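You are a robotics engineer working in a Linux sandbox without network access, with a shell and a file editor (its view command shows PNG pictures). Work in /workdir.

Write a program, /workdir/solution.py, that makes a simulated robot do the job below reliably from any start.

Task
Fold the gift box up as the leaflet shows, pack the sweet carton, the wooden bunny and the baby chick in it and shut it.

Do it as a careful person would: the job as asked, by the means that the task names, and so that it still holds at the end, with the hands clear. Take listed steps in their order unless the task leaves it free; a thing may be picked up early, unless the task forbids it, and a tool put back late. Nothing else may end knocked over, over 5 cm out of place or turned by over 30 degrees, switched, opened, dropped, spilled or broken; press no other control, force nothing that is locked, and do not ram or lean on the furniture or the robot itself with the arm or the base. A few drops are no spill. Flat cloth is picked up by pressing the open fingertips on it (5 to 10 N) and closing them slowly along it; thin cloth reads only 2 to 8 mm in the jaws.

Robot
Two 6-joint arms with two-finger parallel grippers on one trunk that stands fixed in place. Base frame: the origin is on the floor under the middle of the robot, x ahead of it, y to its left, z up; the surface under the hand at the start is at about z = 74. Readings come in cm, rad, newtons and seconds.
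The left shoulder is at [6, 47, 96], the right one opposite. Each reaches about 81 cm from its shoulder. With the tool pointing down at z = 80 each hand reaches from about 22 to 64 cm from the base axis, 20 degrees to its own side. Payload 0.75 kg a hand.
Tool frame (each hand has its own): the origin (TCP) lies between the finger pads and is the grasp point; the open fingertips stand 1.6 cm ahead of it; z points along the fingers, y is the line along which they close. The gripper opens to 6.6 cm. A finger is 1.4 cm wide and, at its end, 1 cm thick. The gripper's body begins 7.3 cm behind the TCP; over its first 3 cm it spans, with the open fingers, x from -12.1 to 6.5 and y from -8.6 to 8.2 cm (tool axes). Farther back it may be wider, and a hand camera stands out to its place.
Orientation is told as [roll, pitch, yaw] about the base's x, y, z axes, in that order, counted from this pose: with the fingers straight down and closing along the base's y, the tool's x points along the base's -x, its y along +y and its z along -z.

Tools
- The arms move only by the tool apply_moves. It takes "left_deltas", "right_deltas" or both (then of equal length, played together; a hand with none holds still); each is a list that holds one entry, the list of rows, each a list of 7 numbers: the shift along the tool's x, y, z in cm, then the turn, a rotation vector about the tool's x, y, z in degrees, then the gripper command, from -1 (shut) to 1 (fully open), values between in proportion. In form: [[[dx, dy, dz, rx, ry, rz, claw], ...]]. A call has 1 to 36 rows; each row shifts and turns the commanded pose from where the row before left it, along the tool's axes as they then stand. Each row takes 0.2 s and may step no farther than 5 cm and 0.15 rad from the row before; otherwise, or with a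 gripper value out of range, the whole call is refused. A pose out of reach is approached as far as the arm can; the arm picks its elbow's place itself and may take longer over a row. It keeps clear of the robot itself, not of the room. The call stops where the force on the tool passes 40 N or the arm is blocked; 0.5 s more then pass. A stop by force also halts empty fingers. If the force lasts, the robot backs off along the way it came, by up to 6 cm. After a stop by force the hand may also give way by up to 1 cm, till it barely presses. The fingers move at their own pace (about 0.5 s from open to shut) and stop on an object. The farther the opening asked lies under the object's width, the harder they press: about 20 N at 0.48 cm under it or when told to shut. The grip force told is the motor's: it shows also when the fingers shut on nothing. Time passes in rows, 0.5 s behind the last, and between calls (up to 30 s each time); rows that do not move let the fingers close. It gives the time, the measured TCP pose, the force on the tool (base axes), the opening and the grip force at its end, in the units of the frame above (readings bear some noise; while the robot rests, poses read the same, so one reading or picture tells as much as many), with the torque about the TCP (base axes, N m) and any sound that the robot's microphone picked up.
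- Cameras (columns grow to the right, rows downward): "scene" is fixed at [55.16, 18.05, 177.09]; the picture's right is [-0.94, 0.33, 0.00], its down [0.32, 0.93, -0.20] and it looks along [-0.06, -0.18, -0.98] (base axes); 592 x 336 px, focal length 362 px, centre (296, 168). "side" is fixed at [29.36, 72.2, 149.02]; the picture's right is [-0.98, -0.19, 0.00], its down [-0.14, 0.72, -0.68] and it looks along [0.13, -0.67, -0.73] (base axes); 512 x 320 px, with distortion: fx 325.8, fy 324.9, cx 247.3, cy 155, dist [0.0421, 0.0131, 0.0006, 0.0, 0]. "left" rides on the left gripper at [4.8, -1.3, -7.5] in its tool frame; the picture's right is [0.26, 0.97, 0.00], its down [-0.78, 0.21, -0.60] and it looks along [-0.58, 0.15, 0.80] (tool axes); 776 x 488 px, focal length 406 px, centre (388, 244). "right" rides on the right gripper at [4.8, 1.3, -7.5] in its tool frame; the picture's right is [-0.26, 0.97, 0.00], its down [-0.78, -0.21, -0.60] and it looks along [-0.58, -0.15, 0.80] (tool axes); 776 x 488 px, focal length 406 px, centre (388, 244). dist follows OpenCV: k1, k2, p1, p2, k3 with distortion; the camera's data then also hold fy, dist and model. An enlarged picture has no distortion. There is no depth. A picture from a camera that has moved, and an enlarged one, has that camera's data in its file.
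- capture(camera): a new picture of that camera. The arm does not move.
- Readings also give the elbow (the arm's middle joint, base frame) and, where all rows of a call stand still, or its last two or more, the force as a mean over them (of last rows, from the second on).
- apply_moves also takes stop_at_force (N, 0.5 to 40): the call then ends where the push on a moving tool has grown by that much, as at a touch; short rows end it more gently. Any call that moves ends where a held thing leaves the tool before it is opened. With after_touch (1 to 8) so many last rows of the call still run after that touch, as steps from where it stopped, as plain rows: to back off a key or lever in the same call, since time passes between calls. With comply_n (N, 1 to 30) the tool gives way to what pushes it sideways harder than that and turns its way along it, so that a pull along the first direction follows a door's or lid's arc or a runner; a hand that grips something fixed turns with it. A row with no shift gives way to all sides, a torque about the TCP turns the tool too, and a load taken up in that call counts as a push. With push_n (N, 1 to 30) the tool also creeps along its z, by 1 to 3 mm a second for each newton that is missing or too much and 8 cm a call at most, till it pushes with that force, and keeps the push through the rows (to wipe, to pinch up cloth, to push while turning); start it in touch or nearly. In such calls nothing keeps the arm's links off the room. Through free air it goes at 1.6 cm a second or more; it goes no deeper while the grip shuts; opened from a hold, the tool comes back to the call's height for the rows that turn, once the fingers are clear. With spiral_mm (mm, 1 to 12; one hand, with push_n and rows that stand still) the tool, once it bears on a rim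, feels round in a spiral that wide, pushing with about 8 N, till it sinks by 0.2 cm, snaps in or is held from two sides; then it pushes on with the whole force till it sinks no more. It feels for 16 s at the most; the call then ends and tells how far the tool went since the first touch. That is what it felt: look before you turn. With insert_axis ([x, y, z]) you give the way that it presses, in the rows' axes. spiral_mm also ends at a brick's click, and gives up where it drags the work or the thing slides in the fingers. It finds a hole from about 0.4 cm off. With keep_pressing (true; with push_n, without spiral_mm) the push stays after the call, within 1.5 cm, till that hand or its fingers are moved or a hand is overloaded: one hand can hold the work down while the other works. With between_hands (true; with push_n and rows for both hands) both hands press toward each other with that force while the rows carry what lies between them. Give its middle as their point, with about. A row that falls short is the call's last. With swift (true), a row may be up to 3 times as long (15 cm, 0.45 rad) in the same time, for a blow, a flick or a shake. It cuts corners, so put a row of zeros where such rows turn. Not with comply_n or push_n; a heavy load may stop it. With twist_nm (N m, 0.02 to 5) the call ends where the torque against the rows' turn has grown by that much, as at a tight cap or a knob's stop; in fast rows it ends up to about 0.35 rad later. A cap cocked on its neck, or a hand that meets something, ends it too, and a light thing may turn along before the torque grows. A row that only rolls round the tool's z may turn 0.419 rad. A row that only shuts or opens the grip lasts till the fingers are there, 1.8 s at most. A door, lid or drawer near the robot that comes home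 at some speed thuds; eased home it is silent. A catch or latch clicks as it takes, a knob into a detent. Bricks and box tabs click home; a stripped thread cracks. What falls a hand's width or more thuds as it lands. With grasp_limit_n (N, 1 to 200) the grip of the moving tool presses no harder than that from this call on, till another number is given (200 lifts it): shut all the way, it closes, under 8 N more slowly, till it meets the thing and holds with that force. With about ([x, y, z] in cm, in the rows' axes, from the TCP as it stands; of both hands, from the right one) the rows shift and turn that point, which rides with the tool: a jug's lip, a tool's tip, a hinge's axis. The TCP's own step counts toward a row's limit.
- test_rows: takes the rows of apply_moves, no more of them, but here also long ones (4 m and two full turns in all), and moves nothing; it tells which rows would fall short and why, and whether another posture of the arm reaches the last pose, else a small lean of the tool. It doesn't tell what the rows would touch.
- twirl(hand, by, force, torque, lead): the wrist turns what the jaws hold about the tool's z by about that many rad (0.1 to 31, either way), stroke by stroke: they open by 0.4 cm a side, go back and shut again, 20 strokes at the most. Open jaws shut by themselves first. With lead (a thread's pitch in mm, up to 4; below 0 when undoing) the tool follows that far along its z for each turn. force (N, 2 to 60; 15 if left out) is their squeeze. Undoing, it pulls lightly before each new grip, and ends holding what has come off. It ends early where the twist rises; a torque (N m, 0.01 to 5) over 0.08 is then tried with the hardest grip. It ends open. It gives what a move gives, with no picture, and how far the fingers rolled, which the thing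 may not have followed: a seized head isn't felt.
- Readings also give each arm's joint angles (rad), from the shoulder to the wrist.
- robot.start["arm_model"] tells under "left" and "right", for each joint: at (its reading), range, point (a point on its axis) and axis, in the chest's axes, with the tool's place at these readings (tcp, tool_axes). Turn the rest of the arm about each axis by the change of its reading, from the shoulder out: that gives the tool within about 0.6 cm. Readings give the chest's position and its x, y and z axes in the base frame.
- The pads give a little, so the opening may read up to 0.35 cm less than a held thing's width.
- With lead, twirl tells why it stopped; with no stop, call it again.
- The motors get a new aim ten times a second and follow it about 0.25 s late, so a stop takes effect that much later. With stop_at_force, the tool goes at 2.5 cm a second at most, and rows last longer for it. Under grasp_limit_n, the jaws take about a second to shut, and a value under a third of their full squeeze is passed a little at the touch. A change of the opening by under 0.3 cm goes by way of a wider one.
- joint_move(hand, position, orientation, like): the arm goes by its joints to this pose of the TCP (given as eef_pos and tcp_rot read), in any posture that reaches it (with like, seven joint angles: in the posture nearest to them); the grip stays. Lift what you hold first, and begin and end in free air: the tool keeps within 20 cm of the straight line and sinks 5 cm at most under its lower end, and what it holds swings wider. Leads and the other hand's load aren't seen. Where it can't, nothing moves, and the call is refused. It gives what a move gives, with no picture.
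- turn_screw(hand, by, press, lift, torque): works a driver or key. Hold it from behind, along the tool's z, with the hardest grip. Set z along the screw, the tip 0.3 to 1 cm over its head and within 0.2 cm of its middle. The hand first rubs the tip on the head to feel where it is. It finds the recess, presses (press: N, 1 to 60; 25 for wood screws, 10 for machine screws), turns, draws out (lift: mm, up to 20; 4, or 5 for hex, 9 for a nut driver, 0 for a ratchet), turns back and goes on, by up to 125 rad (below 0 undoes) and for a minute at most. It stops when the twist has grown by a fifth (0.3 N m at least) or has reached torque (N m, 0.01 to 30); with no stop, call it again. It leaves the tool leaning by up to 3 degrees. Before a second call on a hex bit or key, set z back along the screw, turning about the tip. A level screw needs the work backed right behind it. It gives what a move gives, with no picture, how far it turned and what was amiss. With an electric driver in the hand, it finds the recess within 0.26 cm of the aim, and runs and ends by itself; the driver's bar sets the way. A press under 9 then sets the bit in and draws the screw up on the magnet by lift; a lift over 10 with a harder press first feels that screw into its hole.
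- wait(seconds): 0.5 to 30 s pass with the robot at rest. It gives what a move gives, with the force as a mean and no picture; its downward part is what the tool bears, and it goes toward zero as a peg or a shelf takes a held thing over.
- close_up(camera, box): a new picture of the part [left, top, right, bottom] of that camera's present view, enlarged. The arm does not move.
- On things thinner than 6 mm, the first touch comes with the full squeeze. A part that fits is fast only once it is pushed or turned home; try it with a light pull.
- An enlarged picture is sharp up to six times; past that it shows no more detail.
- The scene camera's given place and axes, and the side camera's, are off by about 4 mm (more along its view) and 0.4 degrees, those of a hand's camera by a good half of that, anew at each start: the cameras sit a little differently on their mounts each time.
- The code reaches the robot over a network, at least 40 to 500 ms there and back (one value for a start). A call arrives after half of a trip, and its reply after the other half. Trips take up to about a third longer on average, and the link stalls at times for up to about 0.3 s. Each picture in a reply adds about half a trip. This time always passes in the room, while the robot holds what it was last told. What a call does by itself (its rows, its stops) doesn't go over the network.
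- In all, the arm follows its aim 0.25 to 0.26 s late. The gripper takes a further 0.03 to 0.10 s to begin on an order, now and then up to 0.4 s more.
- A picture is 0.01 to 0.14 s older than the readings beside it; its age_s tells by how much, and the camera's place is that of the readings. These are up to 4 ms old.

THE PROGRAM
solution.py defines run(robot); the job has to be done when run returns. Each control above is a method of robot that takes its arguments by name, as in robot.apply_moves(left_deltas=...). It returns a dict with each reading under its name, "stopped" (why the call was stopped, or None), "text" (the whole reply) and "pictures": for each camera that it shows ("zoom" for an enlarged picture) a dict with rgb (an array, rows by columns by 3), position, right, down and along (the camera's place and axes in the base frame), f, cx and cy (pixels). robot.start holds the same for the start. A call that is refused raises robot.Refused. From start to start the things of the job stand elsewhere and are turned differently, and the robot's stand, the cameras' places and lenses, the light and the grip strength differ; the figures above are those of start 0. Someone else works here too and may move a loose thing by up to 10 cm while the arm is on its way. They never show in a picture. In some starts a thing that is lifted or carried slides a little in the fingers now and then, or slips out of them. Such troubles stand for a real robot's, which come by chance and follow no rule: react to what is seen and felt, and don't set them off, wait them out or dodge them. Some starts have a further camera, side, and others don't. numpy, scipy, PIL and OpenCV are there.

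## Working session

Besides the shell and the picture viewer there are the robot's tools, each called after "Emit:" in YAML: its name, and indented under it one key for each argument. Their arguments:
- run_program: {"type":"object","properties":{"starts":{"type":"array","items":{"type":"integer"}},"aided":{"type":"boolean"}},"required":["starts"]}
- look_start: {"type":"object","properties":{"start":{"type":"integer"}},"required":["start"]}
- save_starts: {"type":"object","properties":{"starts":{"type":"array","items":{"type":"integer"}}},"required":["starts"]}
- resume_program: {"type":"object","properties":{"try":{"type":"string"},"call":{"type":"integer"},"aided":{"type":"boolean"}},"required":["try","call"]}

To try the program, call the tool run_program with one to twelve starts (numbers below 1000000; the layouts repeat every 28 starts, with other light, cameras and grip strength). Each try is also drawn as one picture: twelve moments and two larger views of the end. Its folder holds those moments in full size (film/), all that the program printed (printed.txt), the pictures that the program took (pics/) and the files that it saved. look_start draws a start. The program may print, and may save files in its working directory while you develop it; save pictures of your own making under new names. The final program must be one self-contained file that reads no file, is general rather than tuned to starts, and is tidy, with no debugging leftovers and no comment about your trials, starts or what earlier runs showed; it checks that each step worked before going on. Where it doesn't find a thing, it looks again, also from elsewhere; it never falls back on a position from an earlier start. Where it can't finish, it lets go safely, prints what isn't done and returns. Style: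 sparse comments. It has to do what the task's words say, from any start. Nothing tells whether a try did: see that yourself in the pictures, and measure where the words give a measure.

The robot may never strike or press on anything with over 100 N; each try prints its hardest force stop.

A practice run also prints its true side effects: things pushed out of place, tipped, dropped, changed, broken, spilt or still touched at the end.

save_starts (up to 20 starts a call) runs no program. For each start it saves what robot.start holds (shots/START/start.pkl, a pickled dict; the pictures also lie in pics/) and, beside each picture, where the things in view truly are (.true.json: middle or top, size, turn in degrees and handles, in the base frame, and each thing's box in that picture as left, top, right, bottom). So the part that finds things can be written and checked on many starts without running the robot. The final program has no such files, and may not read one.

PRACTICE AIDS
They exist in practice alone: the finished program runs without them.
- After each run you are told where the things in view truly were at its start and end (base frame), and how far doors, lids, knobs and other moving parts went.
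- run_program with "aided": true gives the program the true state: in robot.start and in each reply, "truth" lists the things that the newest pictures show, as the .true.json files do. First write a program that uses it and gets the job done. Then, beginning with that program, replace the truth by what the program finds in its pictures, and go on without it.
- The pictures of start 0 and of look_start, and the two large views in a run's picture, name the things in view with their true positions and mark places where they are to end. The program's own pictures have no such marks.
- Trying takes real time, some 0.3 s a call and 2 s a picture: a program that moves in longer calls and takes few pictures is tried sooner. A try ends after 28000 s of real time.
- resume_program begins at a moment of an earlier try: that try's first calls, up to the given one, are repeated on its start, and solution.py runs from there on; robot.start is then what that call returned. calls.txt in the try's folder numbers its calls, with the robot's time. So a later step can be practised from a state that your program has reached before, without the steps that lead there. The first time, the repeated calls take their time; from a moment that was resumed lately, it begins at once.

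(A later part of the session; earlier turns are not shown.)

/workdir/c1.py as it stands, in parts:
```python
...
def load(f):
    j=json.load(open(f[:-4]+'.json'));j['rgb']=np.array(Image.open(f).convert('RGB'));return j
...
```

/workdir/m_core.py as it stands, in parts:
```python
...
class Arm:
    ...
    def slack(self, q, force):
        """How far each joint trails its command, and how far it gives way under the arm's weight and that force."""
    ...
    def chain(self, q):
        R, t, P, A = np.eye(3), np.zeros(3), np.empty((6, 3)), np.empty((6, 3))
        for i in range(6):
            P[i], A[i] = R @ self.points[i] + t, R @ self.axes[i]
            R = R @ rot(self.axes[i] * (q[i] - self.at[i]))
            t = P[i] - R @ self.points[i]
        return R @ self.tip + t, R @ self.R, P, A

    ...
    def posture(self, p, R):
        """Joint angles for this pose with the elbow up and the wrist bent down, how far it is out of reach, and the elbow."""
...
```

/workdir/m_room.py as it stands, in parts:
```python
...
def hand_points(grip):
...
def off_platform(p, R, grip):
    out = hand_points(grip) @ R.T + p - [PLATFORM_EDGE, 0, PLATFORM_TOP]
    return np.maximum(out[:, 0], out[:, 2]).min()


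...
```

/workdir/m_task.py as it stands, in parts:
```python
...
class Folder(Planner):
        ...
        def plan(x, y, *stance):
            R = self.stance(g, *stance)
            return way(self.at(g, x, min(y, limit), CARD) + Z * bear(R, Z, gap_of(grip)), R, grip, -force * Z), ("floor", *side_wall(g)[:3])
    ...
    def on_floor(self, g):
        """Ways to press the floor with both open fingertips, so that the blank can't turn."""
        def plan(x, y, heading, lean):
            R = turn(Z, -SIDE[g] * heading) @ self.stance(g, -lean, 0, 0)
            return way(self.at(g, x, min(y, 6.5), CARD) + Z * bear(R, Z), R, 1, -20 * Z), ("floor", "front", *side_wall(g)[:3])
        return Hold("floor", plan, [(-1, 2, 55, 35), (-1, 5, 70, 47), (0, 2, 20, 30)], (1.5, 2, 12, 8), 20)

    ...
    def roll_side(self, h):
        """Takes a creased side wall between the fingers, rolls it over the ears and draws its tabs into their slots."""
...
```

View /workdir/v/a.png

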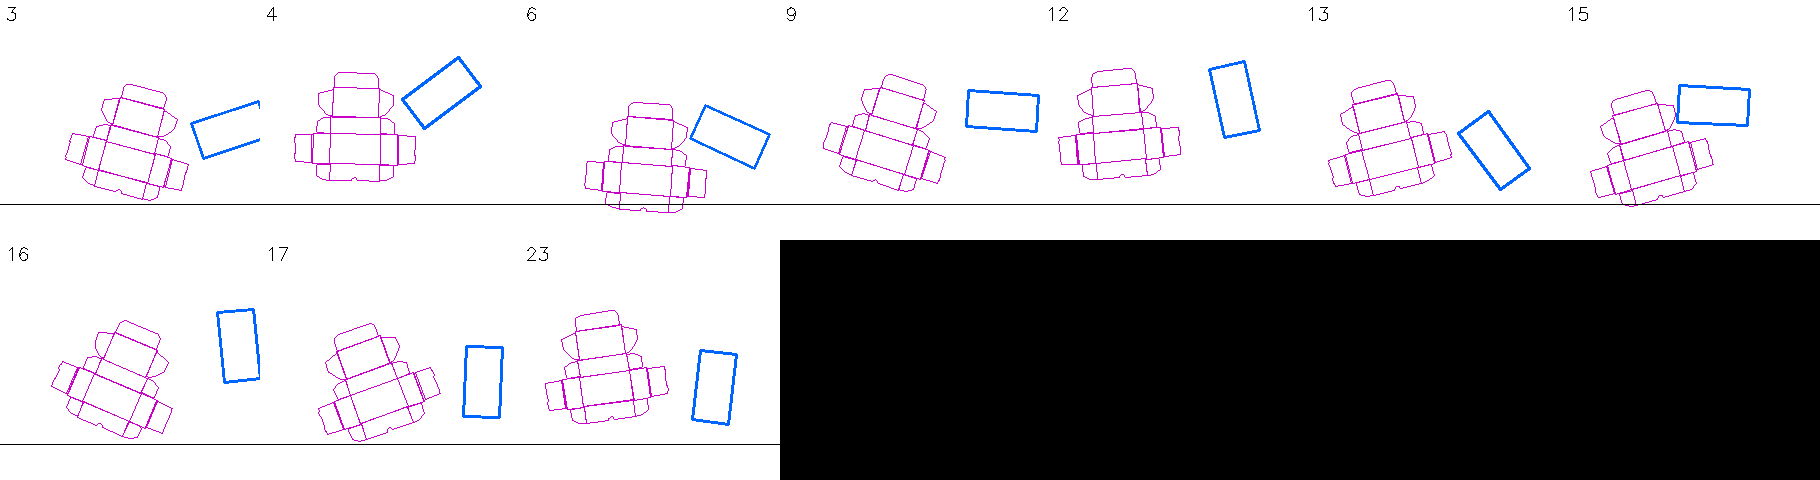

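```bash
cd /workdir; for d in runs/077_*; do echo "== $d $(head -1 $d/log.txt | cut -c1-24)"; grep -E "(lift|raise) the back" $d/log.txt | cut -d: -f2- | cut -c1-130 | head -6; done; grep -n "def lift_back" -A32 old/m_task*.py | tail -40
```

```text
== runs/077_start1 cal [ 31.9  12.8 -11.8] 
 l+0.9 -> box(31.9 12.8 -12) l0.9 -> Ba14 Li-2 box(32.1 12.7 -14)
 l-0.2 l+-0.3 r+0.1 -> Li-0 Tu2 RW-2 r0.1 -> Ba44 box(32.4 12.8 -12)
 l+1.0 -> LFE2 RW1 l1.0 -> Ba79 Li2 Tu-0 RFE2
== runs/077_start1000 cal [26.7 13.3 -9.8] [ 2
 l+0.9 -> box(26.7 13.3 -10) l2.0 -> Ba15 Li-3 LFE2 LO2 box(26.9 13.2 -12)
 l-2.2 l+-1.1 r+-0.2 -> RO2 r0.4 -> Ba45 Li1 LW-2 box(27.3 13.2 -9)
 l+-1.4 r+1.1 -> Tu-2 LO-0 r1.1 -> Ba80
== runs/077_start1003 cal [36.7 17.1  7.8] [37
 l+0.9 -> box(36.7 17.2 8) l1.7 -> LO2 box(37.0 17.1 6)
 l1.3 -> Ba2 Tu2 LT-2 LI-2 box(37.3 16.8 3)
 l1.2 -> 
 l1.0 -> box(37.8 16.5 -0)
 l1.0 -> box(38.1 16.3 -3)
 l1.0 -> 
== runs/077_start1006 cal [ 32.7  20.6 -10.7] 
 l+0.8 -> box(32.7 20.7 -11) l1.5 -> Ba9 Tu2 RFE2 RO2 box(33.0 20.7 -13)
 l-1.3 l+0.3 r+-1.5 [SHORT 73 ["right hand out of reach, approached as far as the arm can: row 5 (row 5: the arm would meet the ro
 l+0.9 -> Fr0 Ba12 LFE1 RBE2 RO5 !q0.96@95 RFE 20.2/1.3  l1.8 -> Ba17 box(33.4 20.6 -16) !q0.95@112 RFE 20.2/1.2 
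 l-1.4 l+-0.8 r+-1.9 [SHORT 118 ["right hand out of reach, approached as far as the arm can: row 3 (row 3: the arm would meet the 
 l+0.8 -> Fr-1 Ba17 LFE2 RO3 !q0.93@143 RFE 24.0/1.2  l1.5 -> box(34.0 20.9 -19) !q0.93@158 RFE 24.0/1.2 
 l-0.3 l+-0.8 r+-1.1 [SHORT 164 ["right hand out of reach, approached as far as the arm can: row 3 (row 3: the arm would meet the 
== runs/077_start1014 cal [25.4  3.6 -3.4] [26
 l+1.6 -> box(25.4 3.6 -3) l1.6 -> Ba4 Li-4 LW-2 LO2
 l1.3 -> Ba11 LT-2 RBE2 box(25.5 3.5 -5)
 l-2.2 l+-2.0 r+-0.8 -> Li-1 Tu2 LW1 RBE0 r0.9 -> Fr2 Ba30 Li18 Tu-0 LFE2 LW-12
 r-0.9 l+-1.2 r+-0.9 -> RO2 r1.0 -> Ba27 Tu2 RT-2 box(25.1 3.3 -7)
 r-1.0 l+-1.8 r+-0.8 -> Ba23 r0.9 -> Ba27 Li20 LT0 RI-2
 r-0.8 l+-1.2 r+-0.6 ->  r1.0 -> Ba29
== runs/077_start1015 cal [37.5 15.8 -7.8] [37
 l+0.8 -> box(37.5 15.8 -8) l0.8 -> Ba9 Li-3 RBE2 box(37.8 15.6 -10)
 l0.0 l+0.0 r+-2.0 -> Tu2 LO2 RO2 l0.2 -> Ba45 Li0 box(38.2 15.5 -13)
 l+0.8 -> RO-0 l0.9 -> Ba79 Tu0 LT-2 RFE2 RBE-0
== runs/077_start1016 cal [ 26.1   2.8 -19.7] 
 l+0.7 -> box(26.1 2.8 -20) l0.8 -> Ba2 Li-3 Tu2
 l0.7 -> 
 l0.7 -> 
 l0.7 -> 
 l0.7 -> box(26.1 2.8 -22)
 l0.6 -> 
== runs/077_start1017 cal [ 36.  11. -17.] [ 3
 l+0.7 -> box(36.0 11.1 -17) l0.8 -> Li-2
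 l0.6 -> Ba4 box(36.2 10.9 -19)
 l0.6 -> Ba14 Tu2
 l-0.6 l+-0.6 r+0.2 -> LBE2 LO2 r0.2 -> Ba45 Li1 box(36.7 11.0 -17)
 l+0.6 ->  l0.7 -> Ba81 Li-1 Tu-33 LBE-0 box(36.4 11.2 -17)
== runs/077_start1019 cal [31.1 10.3 -8.4] [31
 l+0.9 -> box(31.1 10.3 -9) l0.9 -> Ba13 Li-4 Tu2 box(31.3 10.2 -11)
 l-0.7 l+-0.1 r+0.1 -> LO2 RO2 r0.2 -> Ba43 Li2 box(31.7 10.3 -7)
 l+1.0 -> Tu1 LW2 RW2 l0.9 -> Ba78 RFE2
== runs/077_start1022 cal [ 29.    5.3 -21.5] 
 l+0.7 -> box(29.0 5.4 -21) l0.9 -> Tu2
 l0.7 -> Ba2 Li-3 LFE2
 l0.7 -> 
 l0.7 -> box(29.0 5.3 -23)
 l0.7 [STOP 120 stopped in row 5 (right hand): the force on the tool passed its limit ] FAILED stopped in row 5 (right hand): the 
 l+0.7 -> LT-2 l0.8 -> 
== runs/077_start1024 cal [ 34.    7.5 -24.1] 
 l+0.4 r+0.1 -> Li-2 LO2 box(34.0 7.6 -24) l0.4 -> Ba2 Li-3 RBE-2
 l0.4 [STOP 126 stopped in row 5 (right hand): the force on the tool passed its limit ] FAILED stopped in row 5 (right hand): the 
 l+0.4 r+0.2 -> Fr0 l0.4 -> Ba6 Tu2
 l0.4 -> Ba15 box(34.0 7.4 -26)
 l-0.6 l+-0.6 r+1.1 ->  r1.1 -> Ba45 Li1 LI2 box(34.6 7.7 -21)
 l+0.5 r+1.1 ->  r1.0 -> Ba79 LFE2
== runs/077_start1025 cal [32.5  5.5 19.6] [32
 l+1.9 -> box(32.5 5.5 20) l2.0 -> Fr2 Ba6 LO2 RBE2
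 l2.0 -> Ba14 LT-2 box(32.8 5.4 18)
 l-0.7 l+1.0 -> Tu-2 LI-2 RFE2 l1.0 -> Ba44 Tu1 box(33.2 5.5 16)
 l+1.3 ->  l1.3 -> Ba79 RBE-1
old/m_task_067.py-109-        start = max(now - 14, 5)
old/m_task_067.py-110-        deep, rest = 7.84 - min(2.84, 17.8 * np.radians(now - start) * 0.8), max(0.6 * angle - 14, start)
old/m_task_067.py-111-
old/m_task_067.py-112-        def pose(a, y, *option):
old/m_task_067.py-113-            c, s = polar(a)
old/m_task_067.py-114-            stance = (np.interp(a, (start, angle), ends) for ends in zip(option[:3], option[3:]))
--
old/m_task_072.py:83:    def lift_back(self, h):
old/m_task_072.py-84-        """Raises back wall, lid and tuck flap as one, by the flap's side edge."""
old/m_task_072.py-85-        inward, ahead = self.along(h, 0, -1, 0), self.box.vector(X)
old/m_task_072.py-86-
old/m_task_072.py-87-        def pose(a, tilt):
old/m_task_072.py-88-            c, s = polar(a)
old/m_task_072.py-89-            ce, se = polar(a + min(a / 4, 3))
old/m_task_072.py-90-            R = turn(self.box.vector([ce, 0, se]), -SIDE[h] * np.interp(a, (0, 2, 10, 20, 36), (-4, 9, 14, 16, 35))) @ self.stance(h, -tilt, 0, 0)
old/m_task_072.py-91-            return self.at(h, WIDE + 17.7 * c, 7.84, 17.7 * s) - R[:, 1] * np.sign(R[:, 1] @ inward) + 0.7 * R[:, 0] * np.sign(R[:, 0] @ ahead), R
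old/m_task_072.py-92-
old/m_task_072.py-93-        def plan(tilt):
old/m_task_072.py-94-            return [(way(*pose(a, tilt), -1), self.box.folded({"back": b, "lid": b / 4}), ("tuck", "lid")) for a, b in ((0, 0), (3, 2), (20, 17), (44, 38))]
old/m_task_072.py-95-
old/m_task_072.py-96-        def act(tilt):
old/m_task_072.py-97-            # a first short lift leaves the edge off the table, where the fingers get a safe hold of it
old/m_task_072.py-98-            for top, seconds in ((20, 2), (44, 6))[bool(self.box["back"] > 3):]:
old/m_task_072.py-99-                error, preload = self.catch_edge(h, *pose(0, tilt), inward, 0.8 * (top < 40))
old/m_task_072.py-100-                arc = [way(pose(a, tilt)[0] + error, pose(a, tilt)[1], push=preload * inward, speed=12) for a in (0.5, 1.2, 2, 3, 6, 10, 15, 20, 25, 30, 35, 40, 44) if a <= top]
old/m_task_072.py-101-                self.move(h, *arc)
old/m_task_072.py-102-                self.wait(seconds)
old/m_task_072.py-103-                self.move(h, *arc[-2:-5:-1], way(), way(arc[-4][0] - 2.5 * inward))
old/m_task_072.py-104-            return {"back": 18, "lid": 4}
old/m_task_072.py-105-        return Step(h, plan, [(14,)], (4,), act, self.on_floor(OTHER[h]))
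old/m_task_072.py-106-
old/m_task_072.py-107-    def bend_back(self, h, angle):
old/m_task_072.py-108-        """Hooks the shut fingers behind the tuck flap and bends the back wall over."""
old/m_task_072.py-109-        now = self.box["back"]
old/m_task_072.py-110-        start = max(now - 14, 5)
old/m_task_072.py-111-        deep, rest = 7.84 - min(2.84, 17.8 * np.radians(now - start) * 0.8), max(0.6 * angle - 14, start)
old/m_task_072.py-112-
old/m_task_072.py-113-        def pose(a, y, *option):
old/m_task_072.py-114-            c, s = polar(a)
old/m_task_072.py-115-            stance = (np.interp(a, (start, angle), ends) for ends in zip(option[:3], option[3:]))
```

```bash
cd /workdir; for d in runs/068_*; do echo "== $d $(head -1 $d/log.txt | cut -c1-24)"; grep -E "(lift|raise) the back" $d/log.txt | cut -d: -f2- | cut -c1-100 | head -4;  awk '/lift the back/{c++} /raise the back/{exit} c>=1' $d/verbose.txt | grep -E "^ +[0-9]+ l [0-9]" | awk '$5>3' | cut -c1-100 | head -5; done
```

```text
== runs/068_start0 cal [37.  21.1 -6.4] [36
 l+0.6 -> box(37.0 21.2 -7) l1.1 -> Ba6
 l0.9 -> Ba15 box(37.3 20.9 -9)
 l+-0.3 r+-3.4 ->  l-0.0 -> Ba43 box(37.0 21.1 -8)
 l0.8 -> Ba78
   59 l 22.8 8.4 5.99 e 0.1 -0.3 0.1 f 8 3 -0 g0.0 Ba13 Li10 box(37.1 21.1 -8) 
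   68 l 18.8 6.6 12.33 e -0.3 -1.8 0.4 f 5 -1 -1 g0.0 Ba6 
   70 l 21.5 11.1 8.19 e -0.1 0.1 -0.3 f 2 -0 -0 g0.0  
   81 l 18.9 7.3 11.88 e -0.2 -1.2 -0.1 f 5 -0 -3 g0.0 Ba41 Li10 
   83 l 21.4 11.3 8.21 e -0.2 0.2 -0.3 f 3 -0 -1 g0.0 Ba15 Li-0 
== runs/068_start1 
== runs/068_start13 cal [33.5 16.3 14.2] [33
 l+1.2 -> box(33.5 16.3 14) l1.9 -> box(33.8 16.1 11)
 l1.9 -> box(34.2 15.8 8)
 l1.9 -> Ba3 box(34.6 15.6 5)
 l1.8 -> Ba14 box(35.0 15.3 2)
   56 l 22.6 7.7 5.94 e -0.2 -0.6 0.1 f 5 -0 -2 g0.0 Ba14 Li10 
   63 l 18.6 7.1 12.15 e -0.5 -0.9 0.2 f 4 -1 -1 g0.0  
   65 l 21.6 10.6 8.54 e 0.0 -0.1 0.0 f 4 -0 -2 g0.0  
   79 l 22.6 7.5 6.16 e -0.1 -0.8 0.3 f 5 -0 -2 g0.0 Ba14 Li10 box(34.2 15.8 8) 
   86 l 18.5 7.0 12.21 e -0.6 -1.2 0.2 f 4 -1 -1 g0.0  
== runs/068_start15 cal [30.2 15.4 16.1] [30
 l+1.2 -> box(30.2 15.4 16) l1.9 -> Ba4 RW4 box(30.5 15.3 14)
 l1.9 -> Ba14 RW1 box(30.8 15.1 12)
 l+0.9 ->  l0.9 -> Ba44
 l0.8 -> Ba79
   56 l 22.7 8.0 6.24 e -0.1 -0.5 0.2 f 2 -0 -3 g0.0 Ba14 Li10 box(30.4 15.3 14) 
   63 l 18.7 7.0 12.28 e -0.4 -0.8 0.1 f 4 -0 -2 g0.0 Ba4 
   65 l 21.7 10.5 8.78 e 0.1 0.0 0.1 f 4 -1 -2 g0.0  
   77 l 18.8 7.5 12.29 e -0.3 -0.7 0.1 f 5 -0 -3 g0.0 Ba40 Li10 box(30.8 15.2 12) 
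   79 l 21.6 10.9 8.71 e -0.0 0.1 -0.0 f 4 -2 -3 g0.0 Ba14 Li-1 
== runs/068_start21 cal [ 34.   17.5 -11.3] 
 l+0.8 -> box(34.0 17.6 -12) l1.1 -> Ba6 Li-2 box(34.3 17.5 -14)
 l0.9 -> Ba15 Li-0
 l+-0.4 r+-0.8 ->  l-0.1 -> Ba43
 l0.9 -> Ba120 Li4 Tu2 RW-17
   59 l 22.9 8.3 6.12 e 0.2 -0.4 0.1 f 7 1 -2 g0.0 Ba13 Li9 box(34.1 17.5 -13) 
   66 l 18.9 6.3 12.36 e -0.2 -1.7 0.2 f 5 -1 -1 g0.0 Ba6 
   68 l 21.6 10.6 8.83 e -0.0 -0.0 0.1 f 6 -2 -2 g0.0  
   79 l 19.0 7.3 12.09 e -0.1 -1.2 -0.1 f 6 0 -3 g0.0 Ba41 Li9 box(34.4 17.4 -15) 
   81 l 21.6 11.1 8.57 e -0.0 -0.0 -0.1 f 5 -1 -1 g0.0 Ba15 Li-0 
== runs/068_start24 cal [ 37.1  12.  -23.5] 
 l+0.5 r+-9.9 -> box(37.1 12.0 -24) l0.6 -> box(37.2 11.8 -26)
 l0.5 -> Li-2 box(37.4 11.6 -28)
 l0.4 -> box(37.4 11.4 -30)
 l0.3 -> Li0
   57 l 22.5 6.9 6.14 e -0.1 -1.6 0.0 f 5 -4 -2 g0.0 box(37.2 11.8 -26) 
   67 l 18.6 6.6 12.24 e -0.4 -1.9 0.0 f 6 -2 -2 g0.0  
   69 l 21.1 11.3 8.51 e -0.3 0.1 -0.3 f -6 2 1 g0.0  
   82 l 22.3 6.3 6.28 e -0.4 -2.4 0.2 f 5 -3 -2 g0.0 box(37.3 11.6 -28) 
   89 l 18.7 6.1 12.42 e -0.4 -2.2 0.2 f 5 -3 -1 g0.0 Li-2 
== runs/068_start3 cal [ 32.    2.7 -15.1] 
 l+0.3 r+0.8 -> box(32.0 2.7 -15) r0.8 -> box(32.3 2.8 -13)
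 r0.6 -> box(32.7 2.9 -10)
 r0.3 -> 
 r0.2 -> box(33.2 3.2 -7)
   164 l 22.6 8.4 6.35 e -0.0 -0.4 0.1 f 6 0 -3 g0.0 Ba14 Li10 
   174 l 18.3 6.6 12.78 e -0.8 -1.5 0.4 f 4 -3 -1 g0.0 Ba4 
   176 l 21.5 10.5 9.13 e -0.0 -0.2 0.2 f 5 -4 -2 g0.0  
   190 l 18.7 8.0 12.16 e -0.3 -0.4 -0.2 f 6 -1 -2 g0.0 Ba38 Li10 
   192 l 21.5 11.0 8.92 e -0.0 -0.0 0.0 f 5 -3 -3 g0.0 Ba13 Li-1 
== runs/068_start30 cal [ 27.7   2.5 -25.3] 
 l+0.4 r+1.3 -> box(27.7 2.5 -25) r1.8 -> 
 r1.8 -> box(28.1 2.6 -22)
 r1.8 -> 
 r1.8 -> box(28.4 2.7 -20)
== runs/068_start33 cal [35.1  7.9  3.1] [34
 l+1.1 -> box(35.1 7.9 3) l1.1 -> Ba6 Li-2 box(35.4 7.7 0)
 l0.9 -> Ba16 Li-0
 l+-0.2 r+-0.9 ->  l-0.1 -> Ba42
 l0.9 -> Ba79 Li1
   58 l 22.6 8.0 6.46 e -0.1 -0.5 0.2 f 6 -1 -2 g0.0 Ba14 Li10 
   65 l 18.4 6.6 12.68 e -0.7 -1.3 0.3 f 3 -1 -2 g0.0 Ba6 Li-2 box(35.4 7.7 0) 
   67 l 21.7 10.5 8.97 e 0.1 -0.0 0.0 f 4 -2 -2 g0.0  
   80 l 18.6 7.5 12.21 e -0.5 -1.0 -0.2 f 4 -0 -3 g0.0 Ba42 Li9 
   82 l 21.6 11.3 8.84 e -0.0 0.1 -0.1 f 4 -2 -1 g0.0 Ba16 Li-0 
== runs/068_start4 cal [36.8 14.2  0.1] [36
 l+1.0 -> box(36.8 14.2 0) l1.0 -> Ba13 box(37.1 14.0 -2)
 l+0.1 r+-2.0 ->  l-0.1 -> Ba44
 l0.9 -> Ba79
   58 l 22.2 7.3 6.46 e -0.5 -1.4 0.5 f 5 -3 -2 g0.0  
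   65 l 18.9 7.4 12.07 e -0.2 -0.5 -0.1 f 6 0 -3 g0.0 Ba39 Li11 
   67 l 21.4 10.6 8.68 e -0.2 0.1 -0.0 f 5 -3 -1 g0.0 Ba13 Li-1 
== runs/068_start47 cal [33.5 10.6 22.9] [33
 l+1.3 -> box(33.5 10.7 23) l1.9 -> Ba4 Li-2 box(33.7 10.8 21)
 l1.9 -> Ba12
 l+1.0 FAILED the box has moved -> box(34.7 10.8 25 z75.2 t12)
 l+1.1 FAILED the box has moved -> box(35.3 10.8 28 z75.2 t12)
   57 l 22.6 8.3 5.81 e -0.1 -0.2 -0.1 f 3 0 -3 g0.0 Ba13 Li8 
   65 l 18.7 7.3 12.22 e -0.4 -0.6 0.1 f 1 -0 -2 g0.0 Ba4 box(33.7 10.7 21) 
   67 l 21.7 10.6 8.57 e 0.1 0.0 -0.0 f 4 -1 -2 g0.0  
   79 l 19.0 8.2 11.99 e -0.1 -0.3 -0.1 f 3 0 -3 g0.0 Ba38 Li10 
   81 l 21.6 11.2 8.55 e -0.0 0.1 -0.1 f 4 -1 -2 g0.0 Ba12 Li-1 
== runs/068_start50 cal [38.4 10.8  7.2] [38
 l+1.0 -> box(38.4 10.8 7) l1.0 -> Ba2
 l0.9 -> Ba16 box(38.7 10.7 5)
 l+-0.1 r+-3.3 ->  l0.0 -> Ba43 box(38.3 10.7 6)
 l0.8 -> Ba79
   57 l 22.5 7.8 6.14 e -0.3 -0.8 0.1 f 4 -2 -2 g0.0  
   65 l 18.5 7.0 12.39 e -0.7 -1.2 0.2 f 5 -1 -1 g0.0 Ba2 
   67 l 21.7 10.9 8.65 e 0.1 0.1 -0.0 f 5 -2 -2 g0.0  
   79 l 22.7 8.4 6.02 e -0.1 -0.4 0.0 f 6 2 -2 g0.0 Ba16 Li6 box(38.6 10.7 5) 
   87 l 18.5 7.4 11.98 e -0.6 -0.8 -0.2 f 4 -0 -4 g0.0 Ba43 Li9 
```

```bash
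cd /workdir; grep -h "SHORT" runs/077_*/log.txt runs/068_*/log.txt runs/074*/log.txt | cut -c1-420 | head; echo; cat runs/077_start1006/log.txt | cut -c1-200 | tail -n +8; awk '/raise the back/{c++} /move the box/{exit} c==2' runs/077_start1017/verbose.txt | cut -c1-150
```

```text
171 402s cpu38 11m fold the front: l1.0 [SHORT 174 ["left hand out of reach, approached as far as the arm can: row 6 (row 6: the arm would meet the robot's body; short by 0.3 cm and 0.0 rad)"] ] FAILED the left hand fell short -> LBE-2 RBE-2
67 124s cpu22 3m raise the back wall: l-1.3 l+0.3 r+-1.5 [SHORT 73 ["right hand out of reach, approached as far as the arm can: row 5 (row 5: the arm would meet the robot's body; short by 1.3 cm and 0.017 rad)"] ] FAILED the right hand fell short [SHORT 75 ["right hand out of reach, approached as far as the arm can: row 1 (row 1: the arm would meet the robot's body; short by 2.6 cm and 0.035 rad)"] ] [SHORT 76 ["righ
112 209s cpu35 6m raise the back wall: l-1.4 l+-0.8 r+-1.9 [SHORT 118 ["right hand out of reach, approached as far as the arm can: row 3 (row 3: the arm would meet the robot's body; short by 1.0 cm and 0.017 rad)"] ] FAILED the right hand fell short -> Fr28 Ba1 LFE13 RFE24 RT-0 RI-1 !q0.70@126 Fr 28.4/0.1 LFE 12.7/-0.0 RFE 24.0/1.2 tilt16 ->  !q0.69@134 Fr 28.2/0.1 LFE 13.2/-0.0 RFE 24.1/1.2 tilt16
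158 297s cpu53 8m raise the back wall: l-0.3 l+-0.8 r+-1.1 [SHORT 164 ["right hand out of reach, approached as far as the arm can: row 3 (row 3: the arm would meet the robot's body; short by 0.3 cm and 0.0 rad)"] ] FAILED the right hand fell short -> Fr30 Ba1 LFE11 RBE0 RT1 RI1 !q0.68@172 Fr 30.1/0.1 LFE 10.6/0.0 RFE 24.2/1.2 tilt16 ->  !q0.68@180 Fr 30.0/0.1 LFE 10.9/0.0 RFE 23.1/1.2 tilt16
207 387s cpu72 11m raise the back wall: l-0.8 l+-0.7 r+-0.9 [SHORT 216 ["right hand out of reach, approached as far as the arm can: row 5 (row 5: the arm would meet the robot's body; short by 0.6 cm and 0.017 rad)"] ] FAILED the right hand fell short [SHORT 218 ["right hand out of reach, approached as far as the arm can: row 1 (row 1: the arm would meet the robot's body; short by 2.7 cm and 0.035 rad)"] ] [SHORT 219 
521 1140s cpu152 35m roll the right side in: r0.2 [SHORT 532 ["right hand out of reach, approached as far as the arm can: row 5 (row 5: the arm would meet the robot's body; short by 0.6 cm and 0.0 rad)"] ] FAILED the right hand fell short -> LO4 RFE85 RO87 RT109 RI72
327 734s cpu46 22m roll the right side in: r0.6 FAILED the side wall does not go between the fingers [SHORT 335 ["right hand out of reach, approached as far as the arm can: row 24 (row 24: the arm can't take that pose from this posture; short by 1.7 cm and 0.07 rad)"] ] [SHORT 336 ["right hand out of reach, approached as far as the arm can: row 20 (row 20: the arm can't take that pose from this posture; short by 1.6 
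383 893s cpu46 26m roll the right side in: r0.6 [SHORT 397 ["right hand out of reach, approached as far as the arm can: row 4 (row 4: the arm would meet the robot's body; short by 0.4 cm and 0.0 rad)"] ] FAILED the right hand fell short -> Fr86 RO52 RT29 RI79 box(34.8 14.2 -7)
352 918s cpu44 27m roll the right side in: r0.9 FAILED the side wall does not go between the fingers [SHORT 363 ["right hand out of reach, approached as far as the arm can: row 24 (row 24: the arm can't take that pose from this posture; short by 1.6 cm and 0.07 rad)"] ] [SHORT 364 ["right hand out of reach, approached as far as the arm can: row 20 (row 20: the arm can't take that pose from this posture; short by 1.5 
412 933s cpu58 28m roll the right side in: r0.5 FAILED the side wall does not go between the fingers [SHORT 422 ["right hand out of reach, approached as far as the arm can: row 30 (row 30: the arm can't take that pose from this posture; short by 1.0 cm and 0.07 rad)"] ] [SHORT 423 ["right hand out of reach, approached as far as the arm can: row 26 (row 26: the arm can't take that pose from this posture; short by 1.0 

180 333s cpu69 10m lift the back wall: l+0.7 -> Fr-2 Ba17 LFE3 RO0 !q0.95@191 RFE 23.1/1.1  l1.4 -> LW-2 box(34.5 20.9 -23) !q0.93@207 RFE 23.1/1.1 
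207 387s cpu72 11m raise the back wall: l-0.8 l+-0.7 r+-0.9 [SHORT 216 ["right hand out of reach, approached as far as the arm can: row 5 (row 5: the arm would meet the robot's body; short by 0.6 cm a
235 428s cpu88 12m lift the back wall: l+0.5 r+-23.4 -> Fr-2 Ba18 LFE2 !q0.94@244 RFE 29.0/1.1  l1.2 -> Tu0 RW2 box(35.1 20.4 -27) !q0.94@258 RFE 29.0/1.0 
258 480s cpu93 14m raise the back wall: l-1.3 l+-0.8 r+-0.4 -> Fr0 LFE1 RW1 !q0.90@268 RFE 28.6/1.0  r-0.4 -> Ba43 Li1 LW1 LO-0 RFE3
278 534s cpu104 15m raise the back wall: l+-0.7 r+1.0 -> LFE-1 LI2 RT-1 r1.0 -> Ba78 LFE1 LT0
298 586s cpu110 17m move the box for the front wall: l2.2 -> Tu-2 box(41.1 14.2 3)
310 623s cpu111 17m lift the front wall: l+0.5 r+0.4 -> LT-2 l0.5 -> Fr54 LI-0 RFE0
343 685s cpu119 20m fold the back: l+1.3 -> LO2 l2.0 -> Ba86 Li8 LBE-2
364 734s cpu120 21m fold the front: l1.0 -> Fr85 LFE-2 LT-3 box(41.5 14.3 2)
375 768s cpu122 22m move the box for the right side: l2.7 -> Tu-4 box(32.8 14.2 -4)
387 806s cpu124 23m fold the left back ear: l+0.7 -> Fr95 Ba83 Li6 LFE7 box(32.5 14.2 -4) l0.8 -> Ba80 LBE85
407 852s cpu128 24m fold the left front ear: l0.7 -> Fr92 LFE88 LI-2
417 883s cpu131 25m fold the right back ear: r+1.0 -> Fr96 Ba79 Tu-2 LFE82 box(33.0 14.2 -4) !q0.84@428 Fr 96.5/88.6  r1.1 -> Ba76 RFE3 RBE88 !q0.87@438 Fr 96.8/88.7 
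438 929s cpu133 27m fold the right front ear: r0.8 -> Fr90 RFE87 box(32.7 14.3 -4)
450 969s cpu137 28m square the back wall: r0.1 r+0.1 -> Ba75 LFE83 LBE83 r0.0 -> Ba86 RFE71 box(33.0 14.2 -4)
471 1013s cpu143 30m fold the right front ear: r0.1 -> RFE101
483 1055s cpu148 32m lift the right side: r2.0 -> Fr92 RT5 RI25
496 1080s cpu149 33m raise the right side: r1.7 -> RO42 RT12 RI32
506 1103s cpu149 34m crease the right side: r0.8 -> LFE85 RO50 RT46 RI45 !q0.82@521 RFE 100.4/91.4 
521 1140s cpu152 35m roll the right side in: r0.2 [SHORT 532 ["right hand out of reach, approached as far as the arm can: row 5 (row 5: the arm would meet the robot's body; short by 0.6 cm and 0.0 rad
543 1192s cpu159 37m click the right side home: r+1.3 -> LFE87 box(33.5 14.2 -4) r1.4 -> Fr90 RBE87 RT94 RI86
561 1223s cpu160 38m click the right side home: r1.4 -> RO85
570 1241s cpu161 39m move the box for the rest: l2.7 -> RO87 box(32.7 6.0 8)
582 1276s cpu162 39m lift the left side: l+1.6 -> LT-5 l1.7 -> LT-3 LI-6 RT92
605 1313s cpu164 40m lift the left side: l1.6 -> 
621 1340s cpu165 41m lift the left side: l1.6 -> LT-1
637 1367s cpu166 42m lift the left side: l1.6 -> LI-8
652 1393s cpu167 43m lift the left side: l1.6 -> 
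668 1419s cpu168 44m lift the left side: l1.6 -> RO89
684 1446s cpu169 45m lift the left side: l1.6 -> 
700 1473s cpu170 46m lift the left side: l1.6 -> 
716 1500s cpu171 47m lift the left side: l1.6 -> 
730 1525s cpu172 49m lift the left side:
END could not lift the left side
730 1525s cpu172
115 244s cpu33 7m raise the back wall:
   116 l -1.7 1.8 1.83 e -0.1 0.1 0.0 f 2 -2 -4 g6.6  
   chose left 0.6 [-21.7  44.2  78.5  -0.6  21.   30.6] [  0.   18.8   0.   18.3 -90. ]

   121 r -0.1 -19.1 0.31 e -0.1 -0.3 -0.1 f 1 1 22 g6.6  
 -> 
   chose left 0.7 [-22.3  43.3  89.    0.2  21.4  34.6] []
   128 l -8.3 5.4 11.36 e 0.2 0.4 0.2 f 4 -1 -0 g0.0 Li12 Tu-28 RFE3 RBE-6 RO5 RT2 RI2 box(36.4 11.0 -17 z75.8 t8) 
   130 l 12.6 11.1 16.53 e 0.0 0.1 0.3 f 5 -2 -0 g0.0 Ba81 Li-2 Tu-32 RFE1 RBE-1 RO-0 RT-1 box(36.4 11.1 -17) 
 -> Ba81 Li-1 Tu-33 LBE-0 box(36.4 11.2 -17)
```

```bash
cd /workdir; awk '/lift the left side/{c++} c>=1&&c<=4' runs/077_start1006/verbose.txt | cut -c1-150; echo; awk '/lift the left side/{c++} /raise the left/{exit} c>=1' runs/077_start1015/verbose.txt | cut -c1-150;  awk '/roll the right side/{c++} /click the/{exit} c>=1' runs/077_start1006/verbose.txt | cut -c1-150; awk '/raise the back/{c++} /lift the back/{if(c)exit} c>=1' runs/077_start1006/verbose.txt | cut -c1-150;  grep -c "lift the [a-z]* side" runs/077*/log.txt runs/068*/log.txt | tr '\n' ' '
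```

```text
582 1276s cpu162 39m lift the left side:
   chose left 1.6 [0. 0.] [  1.4  33.  -90. ]

   587 r -5.1 -1.2 3.80 e 0.2 0.2 0.1 f -2 -5 8 g0.1  
 -> LT-5
   chose left 1.7 [0. 0.] []
   595 l 0.8 23.3 0.13 e 0.1 -0.2 -0.0 f 1 0 2 g0.0  
   596 l 0.7 22.2 0.05 e 0.0 -0.2 -0.1 f -2 4 2 g0.0  
   597 l 0.7 22.2 0.05 e 0.0 -0.0 -0.1 f -3 7 2 g0.0  
   598 l 0.5 18.3 4.69 e -0.2 -0.2 -0.1 f 0 1 -3 g0.0  
   600 l 0.6 24.4 2.53 e -0.1 -0.1 -0.1 f 1 -1 1 g0.0  
 -> LT-3 LI-6 RT92

605 1313s cpu164 40m lift the left side:
   chose left 1.6 [0. 0.] []
   608 l 0.6 23.6 -0.03 e -0.1 0.2 -0.2 f 1 -0 4 g0.0  
   609 l 0.6 23.6 -0.04 e -0.1 1.2 -0.0 f -10 17 18 g0.0  
   610 l 0.6 23.6 -0.03 e -0.1 1.2 0.0 f -9 18 18 g0.0  
   611 l 0.6 23.5 -0.03 e -0.1 1.2 0.0 f -8 16 17 g0.0  
   612 l 0.6 23.5 -0.03 e -0.1 1.2 0.0 f -8 15 16 g0.0  
   613 l 0.9 22.7 0.04 e 0.2 -0.4 0.1 f 2 -2 -2 g0.0  
   614 l 0.5 19.3 4.57 e -0.2 -0.1 -0.1 f -0 1 -3 g0.0  
   616 l 0.5 24.5 2.60 e -0.2 0.0 0.0 f -0 0 2 g0.0  
 -> 

621 1340s cpu165 41m lift the left side:
   chose left 1.6 [0. 0.] []
   624 l 0.5 23.7 -0.01 e -0.2 0.2 -0.2 f 1 0 3 g0.0  
   625 l 0.5 23.7 -0.04 e -0.2 1.3 -0.0 f -10 16 19 g0.0  
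   626 l 0.5 23.7 -0.04 e -0.2 1.3 -0.0 f -10 16 20 g0.0  
   627 l 0.5 23.7 -0.03 e -0.2 1.3 -0.0 f -10 16 17 g0.0  
   628 l 0.5 23.7 -0.04 e -0.2 1.3 -0.0 f -11 17 18 g0.0  
   629 l 0.6 23.6 -0.03 e -0.1 0.6 -0.0 f -1 4 6 g0.0  
   630 l 0.6 19.4 4.64 e -0.1 -0.0 -0.1 f -0 1 -3 g0.0  
   632 l 0.5 24.5 2.53 e -0.2 -0.0 -0.1 f -0 -2 1 g0.0  
 -> LT-1

637 1367s cpu166 42m lift the left side:
   chose left 1.6 [0. 0.] []
   640 l 0.5 23.6 -0.02 e -0.1 0.2 -0.2 f 0 -0 5 g0.0  
   641 l 0.5 23.6 -0.03 e -0.2 1.2 -0.0 f -9 17 19 g0.0  
   642 l 0.6 23.6 -0.01 e -0.1 1.2 0.0 f -8 13 14 g0.0  
   643 l 0.8 22.1 0.11 e 0.1 -0.3 0.1 f -4 5 4 g0.0  
   644 l 0.8 22.1 0.04 e 0.1 -0.0 0.1 f -4 7 6 g0.0  
   645 l 0.6 18.4 4.55 e -0.1 -0.1 -0.1 f -0 0 -3 g0.0  
   647 l 0.7 24.4 2.58 e -0.0 -0.1 -0.0 f 0 -0 2 g0.0  
 -> LI-8


339 838s cpu58 26m lift the left side:
   chose left 2.0 [0. 0.] [  1.4  33.  -90. ]

   344 r -5.3 -1.3 3.86 e 0.0 0.1 0.2 f -1 -3 8 g0.1  
 -> 
   chose left 2.3 [0. 0.] []
   352 l 0.8 23.5 0.04 e 0.1 0.0 -0.1 f -0 2 5 g0.0  
   353 l 0.6 22.3 0.04 e -0.1 -0.1 -0.0 f -4 7 4 g0.0  
   354 l 0.6 22.3 0.05 e -0.1 0.0 0.0 f -3 6 4 g0.0  
   355 l 0.9 18.7 4.98 e 0.2 0.1 0.2 f -2 4 2 g0.0 LT9 LI55 box(38.1 2.3 8) 
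   357 l 0.8 24.4 2.77 e 0.1 -0.1 0.2 f 2 -1 -1 g0.0 LT0 LI30 
 -> LO2 LT3 LI24

521 1140s cpu152 35m roll the right side in:
   chose right 0.2 [-1. 26.  7. 15.] []
   527 r -0.9 -7.8 5.63 e 0.2 -0.1 0.1 f -1 -6 2 g3.0 RO90 RT57 RI44 
   528 r -0.8 -7.9 5.23 e 0.2 -0.0 0.3 f -1 -8 2 g2.6 RT69 RI50 
   529 r -0.6 -8.1 4.40 e 0.4 -0.1 0.3 f -3 -7 1 g2.2 RT80 RI61 box(33.2 14.3 -4) 
   530 r -0.6 -8.4 3.93 e 0.4 0.0 0.3 f 0 -3 2 g1.5 RT89 RI70 
   531 r -0.9 -8.9 3.95 e 0.1 -0.1 0.1 f 1 2 -3 g0.6 RFE90 RT73 RI106 
 [SHORT 532 ["right hand out of reach, approached as far as the arm can: row 5 (row 5: the arm would meet the robot's body; short by 0.6 cm and 0.0 ra
 FAILED the right hand fell short   535 l -5.8 4.1 7.85 e -0.1 0.0 -0.1 f 2 -2 -3 g3.0  
 -> LO4 RFE85 RO87 RT109 RI72

67 124s cpu22 3m raise the back wall:
   chose left -1.3 [-9.8 40.6 96.8 -0.3 48.4 89.8] []
   68 r -0.4 -6.7 1.90 e -0.2 0.0 0.1 f 3 6 -2 g6.6 box(33.1 20.7 -13 z74.8 t7) 
   69 r travel box(33.2 20.7 -13 z75.0 t9)
   chose left 0.3 [-10.5  43.9  99.1   8.3  37.2  76.9] [ 0.5  7.5 64.8 42.9]
   chose right -1.5 [-23.4  51.8  52.2 -12.9  51.8 117.6] [-1.7  4.8 56.5 34.2]

 [SHORT 73 ["right hand out of reach, approached as far as the arm can: row 5 (row 5: the arm would meet the robot's body; short by 1.3 cm and 0.017 r
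 FAILED the right hand fell short [SHORT 75 ["right hand out of reach, approached as far as the arm can: row 1 (row 1: the arm would meet the robot's 
 -> Fr15 Ba1 Li-2 LFE13 LO2 LT-2 RFE20 RO7 RT-3 RI-4 box(33.0 20.4 -13) !q0.78@84 LFE 12.8/-0.0 RFE 20.2/1.3 RO 7.5/0.2 tilt10

runs/077_start1/log.txt:2 runs/077_start1000/log.txt:0 runs/077_start1003/log.txt:0 runs/077_start1006/log.txt:12 runs/077_start1014/log.txt:0 runs/077_start1015/log.txt:2 runs/077_start1016/log.txt:0 runs/077_start1017/log.txt:2 runs/077_start1019/log.txt:0 runs/077_start1022/log.txt:0 runs/077_start1024/log.txt:2 runs/077_start1025/log.txt:2 runs/068_start0/log.txt:1 runs/068_start1/log.txt:0 runs/068_start13/log.txt:1 runs/068_start15/log.txt:1 runs/068_start21/log.txt:0 runs/068_start24/log.txt:1 runs/068_start3/log.txt:1 runs/068_start30/log.txt:1 runs/068_start33/log.txt:1 runs/068_start4/log.txt:1 runs/068_start47/log.txt:1 runs/068_start50/log.txt:1 
```

```bash
cd /workdir; ls runs/077_start1006 | grep -v -E "look_|ck_" | tr '\n' ' '; sed -n '68,78p;529,534p' runs/077_start1006/calls.txt | cut -c1-330; cat off.py | head -60
```

```text
calls.txt film film.png lines.txt log.txt pics printed.txt solution.py verbose.txt 68 128.4 s apply_moves
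69 135.1 s apply_moves
70 148.3 s apply_moves
71 148.4 s close_up
72 148.6 s capture
73 150.9 s apply_moves
74 152.1 s apply_moves
75 152.9 s apply_moves
76 153.8 s apply_moves
77 154.6 s apply_moves
78 155.4 s apply_moves
529 1163.2 s apply_moves
530 1165.0 s apply_moves
531 1167.2 s apply_moves
532 1169.3 s apply_moves
533 1177.1 s apply_moves
534 1178.1 s apply_moves
"""offline planning helpers"""
import sys,os,pickle,time;sys.path.insert(0,'/workdir')
os.environ['OMP_NUM_THREADS']=os.environ['OPENBLAS_NUM_THREADS']='1'
from m_task import *
from lib0 import truth
np.set_printoptions(precision=1,suppress=True,linewidth=200)
class R0:
    Refused=Exception
    def __init__(s,n): s.start=pickle.load(open(f'/workdir/shots/{n}/start.pkl','rb'))
def setup(n=5,things=False,cls=Folder):
    M=cls(R0(n));b=truth(n)['gift box'];M.box=flat_box(*b['centre'][:2],b['yaw']+90)
    if things: M.free,M.things=survey(M.lens)
    for h,a in M.arms.items():
        a.q=a.q_goal=a.posture(np.array([24,SIDE[h]*54,100.]),turn(Z,-SIDE[h]*20)@DOWN)[0]
    return M
def who(self,arm,p,R,grip,box,touched):
    e=arm.posture(p,R)[2];c=box_cloud(box,touched)
    cs={n:clearance(arm,p,R,grip,c[SPOT_PANEL==i],e) for i,n in enumerate(NAMES)}
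    cs['env']=clearance(arm,p,R,grip,self.things[:0],e)-.002
    cs['things']=clearance(arm,p,R,grip,self.things,e)-.001
    w=min(cs,key=cs.get);return '%.1f%s'%(cs[w],w.replace('left ','l').replace('right ','r').replace(' ','')) if cs[w]<.6 else ''
def es(arm,q,miss,*_):
    if miss>.02: return ' X%.1f'%miss
    lim=np.minimum(q-arm.limits[:,0],arm.limits[:,1]-q)
    return (' L%d'%lim.argmin() if lim.min()<.22 else '')+(' q2=%.2f'%q[2] if q[2]<.42 else '')+(' S%.2f'%q[4] if abs(q[4])<.25 else '')
def explain(self,h,stages,held):
    arm=self.arms[h];other=self.arms[OTHER[h]];o=[];rest=(*other.goal,other.grip);head=''
    if held:
        rest,borne=held[0][:3],held[1];head='H'+es(other,*other.posture(*rest[:2]))
    for pt,box,touched in filter(None,stages):
        if not pt: o.append('h:'+(who(self,other,*rest,box,borne) if held else ''));continue
        p,R,grip=pt[:3]
        q,miss,e=arm.posture(p,R)
        c=clearance(arm,p,R,grip,arm_cloud(other,*rest),e);w=who(self,arm,p,R,grip,box,touched)
        hw=who(self,other,*rest,box,borne) if held else ''
        o.append(w+es(arm,q,miss)+(' %.1farm'%c if c<.6 and c<clearance(arm,p,R,grip,self.things,e) else '')+(' H:'+hw if hw else ''))
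    return head+' '+'|'.join(o)
def test(M,step,why=False):
    room,a,b=M.choose(step,step.hold)
    if why: print('  %.1f'%room,a,b,explain(M,step.h,step.plan(*a),step.hold and step.hold.plan(*b)))
    return room
UP={'back':85,'lid':5};UP2={**UP,'front':88};EARS={**UP2,**{f'{h} {w} ear':88 for h in HANDS for w in('front','back')}}
def side(h,o,t,i): return {f'{h} outer':o,f'{h} top':t,f'{h} inner':i}
RD={**EARS,**side('right',90,90,90)};DONE={**RD,**side('left',90,90,90)};WINGS={**DONE,'left wing':92,'right wing':92}
MAIN={'lf':({'back':81,'lid':5},lambda M:M.lift_front('left')),'bb':({'back':81,'lid':5,'front':50},lambda M:M.bend_back('left',150)),
'bf':({**UP,'front':50},lambda M:M.bend_front('left',147)),'lbe':(UP2,lambda M:M.fold_ear('left','back',148)),
'lfe':({**UP2,'left back ear':88},lambda M:M.fold_ear('left','front',152)),
'rbe':({**UP2,'left back ear':88,'left front ear':88},lambda M:M.fold_ear('right','back',148)),
'rfe':({**EARS,'right front ear':0},lambda M:M.fold_ear('right','front',152)),'sq':({**EARS,'back':75},lambda M:M.square_back('right'))}
for h,B in(('right',EARS),('left',RD)):
    MAIN[h[0]+'li']=(B,lambda M,h=h:M.lift_side(h));MAIN[h[0]+'ra']=({**B,**side(h,0,5,23)},lambda M,h=h:M.raise_side(h))
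    MAIN[h[0]+'ro']=({**B,**side(h,48,10,28)},lambda M,h=h:M.roll_side(h));MAIN[h[0]+'cl']=({**B,**side(h,90,80,100)},lambda M,h=h:M.click_side(h))
LID={'lw':(DONE,lambda M:M.fold_wing('left',155)),'rw':({**DONE,'left wing':92},lambda M:M.fold_wing('right',155)),
'tu':(WINGS,lambda M:M.fold_tuck('right',95)),'sh':({**WINGS,'tuck':56},lambda M:M.shut_lid('right'))}
def row(M,place,steps,why=False):
    o=[]
    for k,(f,s) in steps.items():
        M.box=flat_box(*place).folded(f)
        if why: print(k,end='')
        o.append(test(M,s(M),why))
```

```bash
cd /workdir; cat > t5.py <<'E'
from dev import *
M,n,T=pickle.load(open('runs/077_start1006/ck_67.pkl','rb'))
arm=M.arms['right'];print('offs',np.degrees(arm.offset))
H=M.on_floor('right');(p,R,grip,push,_),_=H.plan(0.5,7.5,64.8,42.9)
q=arm.posture(p,R)[0]-arm.offset
for f in(0,10,15,20):
    qq=q-arm.slack(q,-f*Z)[1];pp,RR=arm.fk(qq);P=arm.chain(qq)[2]
    pts=hand_points(1)@RR.T+pp
    print(f,pp,'off',off_platform(pp,RR,1),'minx',pts[pts[:,0].argmin()],'wrist',P[4],'elbow',P[2],np.degrees(qq))
M,n,T=pickle.load(open('runs/077_start1006/ck_521.pkl','rb'))
st=M.roll_side('right');pl=st.plan(-1,26,7,15);p,R,grip=pl[-1][0][:3]
for dz,f in((0,0),(-.9,6)):
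    q=arm.posture(p+dz*Z,R)[0]-arm.offset
    qq=q-arm.slack(q,-f*Z)[1];pp,RR=arm.fk(qq);P=arm.chain(qq)[2]
    pts=hand_points(grip)@RR.T+pp
    print(f,pp,'off',off_platform(pp,RR,grip),'minx',pts[pts[:,0].argmin()],'wrist',P[4],'elbow',P[2])
E
python3 t5.py; grep -h -B0 "robot's body" runs/0[2-6]*/log.txt | cut -c1-50 | wc -l
```

```text
offs [-1.2 -0.6  0.2  4.2 -0.2  0. ]
0 [31.4 15.5 76.5] off 1.0078869900775516 minx [16.9  2.  90.8] wrist [22.   3.3 91.6] elbow [ 14.5 -20.4 108.4] [ 72.3  54.8  69.2 -49.8  18.5  58.3]
10 [31.  14.3 74.1] off 0.7504651163386882 minx [16.7  1.6 89.3] wrist [21.9  2.9 89.9] elbow [ 14.6 -20.1 107.8] [ 72.3  56.2  70.3 -48.8  18.8  58.3]
15 [30.8 13.7 72.9] off 0.6142264257374634 minx [16.6  1.4 88.6] wrist [21.8  2.6 89.1] elbow [ 14.6 -20.  107.4] [ 72.3  56.8  70.9 -48.3  19.   58.3]
20 [30.6 13.1 71.8] off 0.4730477263358992 minx [16.6  1.2 87.8] wrist [21.7  2.4 88.2] elbow [ 14.6 -19.8 107.1] [ 72.3  57.5  71.4 -47.8  19.2  58.3]
0 [32.   6.3 79.3] off 2.162936028166442 minx [15.1  3.9 90.4] wrist [24.9  6.4 99.7] elbow [ 15.3 -20.6 108.4]
6 [31.6  5.9 77.3] off 0.45102446390706064 minx [14.9  3.7 88.8] wrist [24.9  6.4 97.8] elbow [ 15.4 -20.3 107.7]
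17
```

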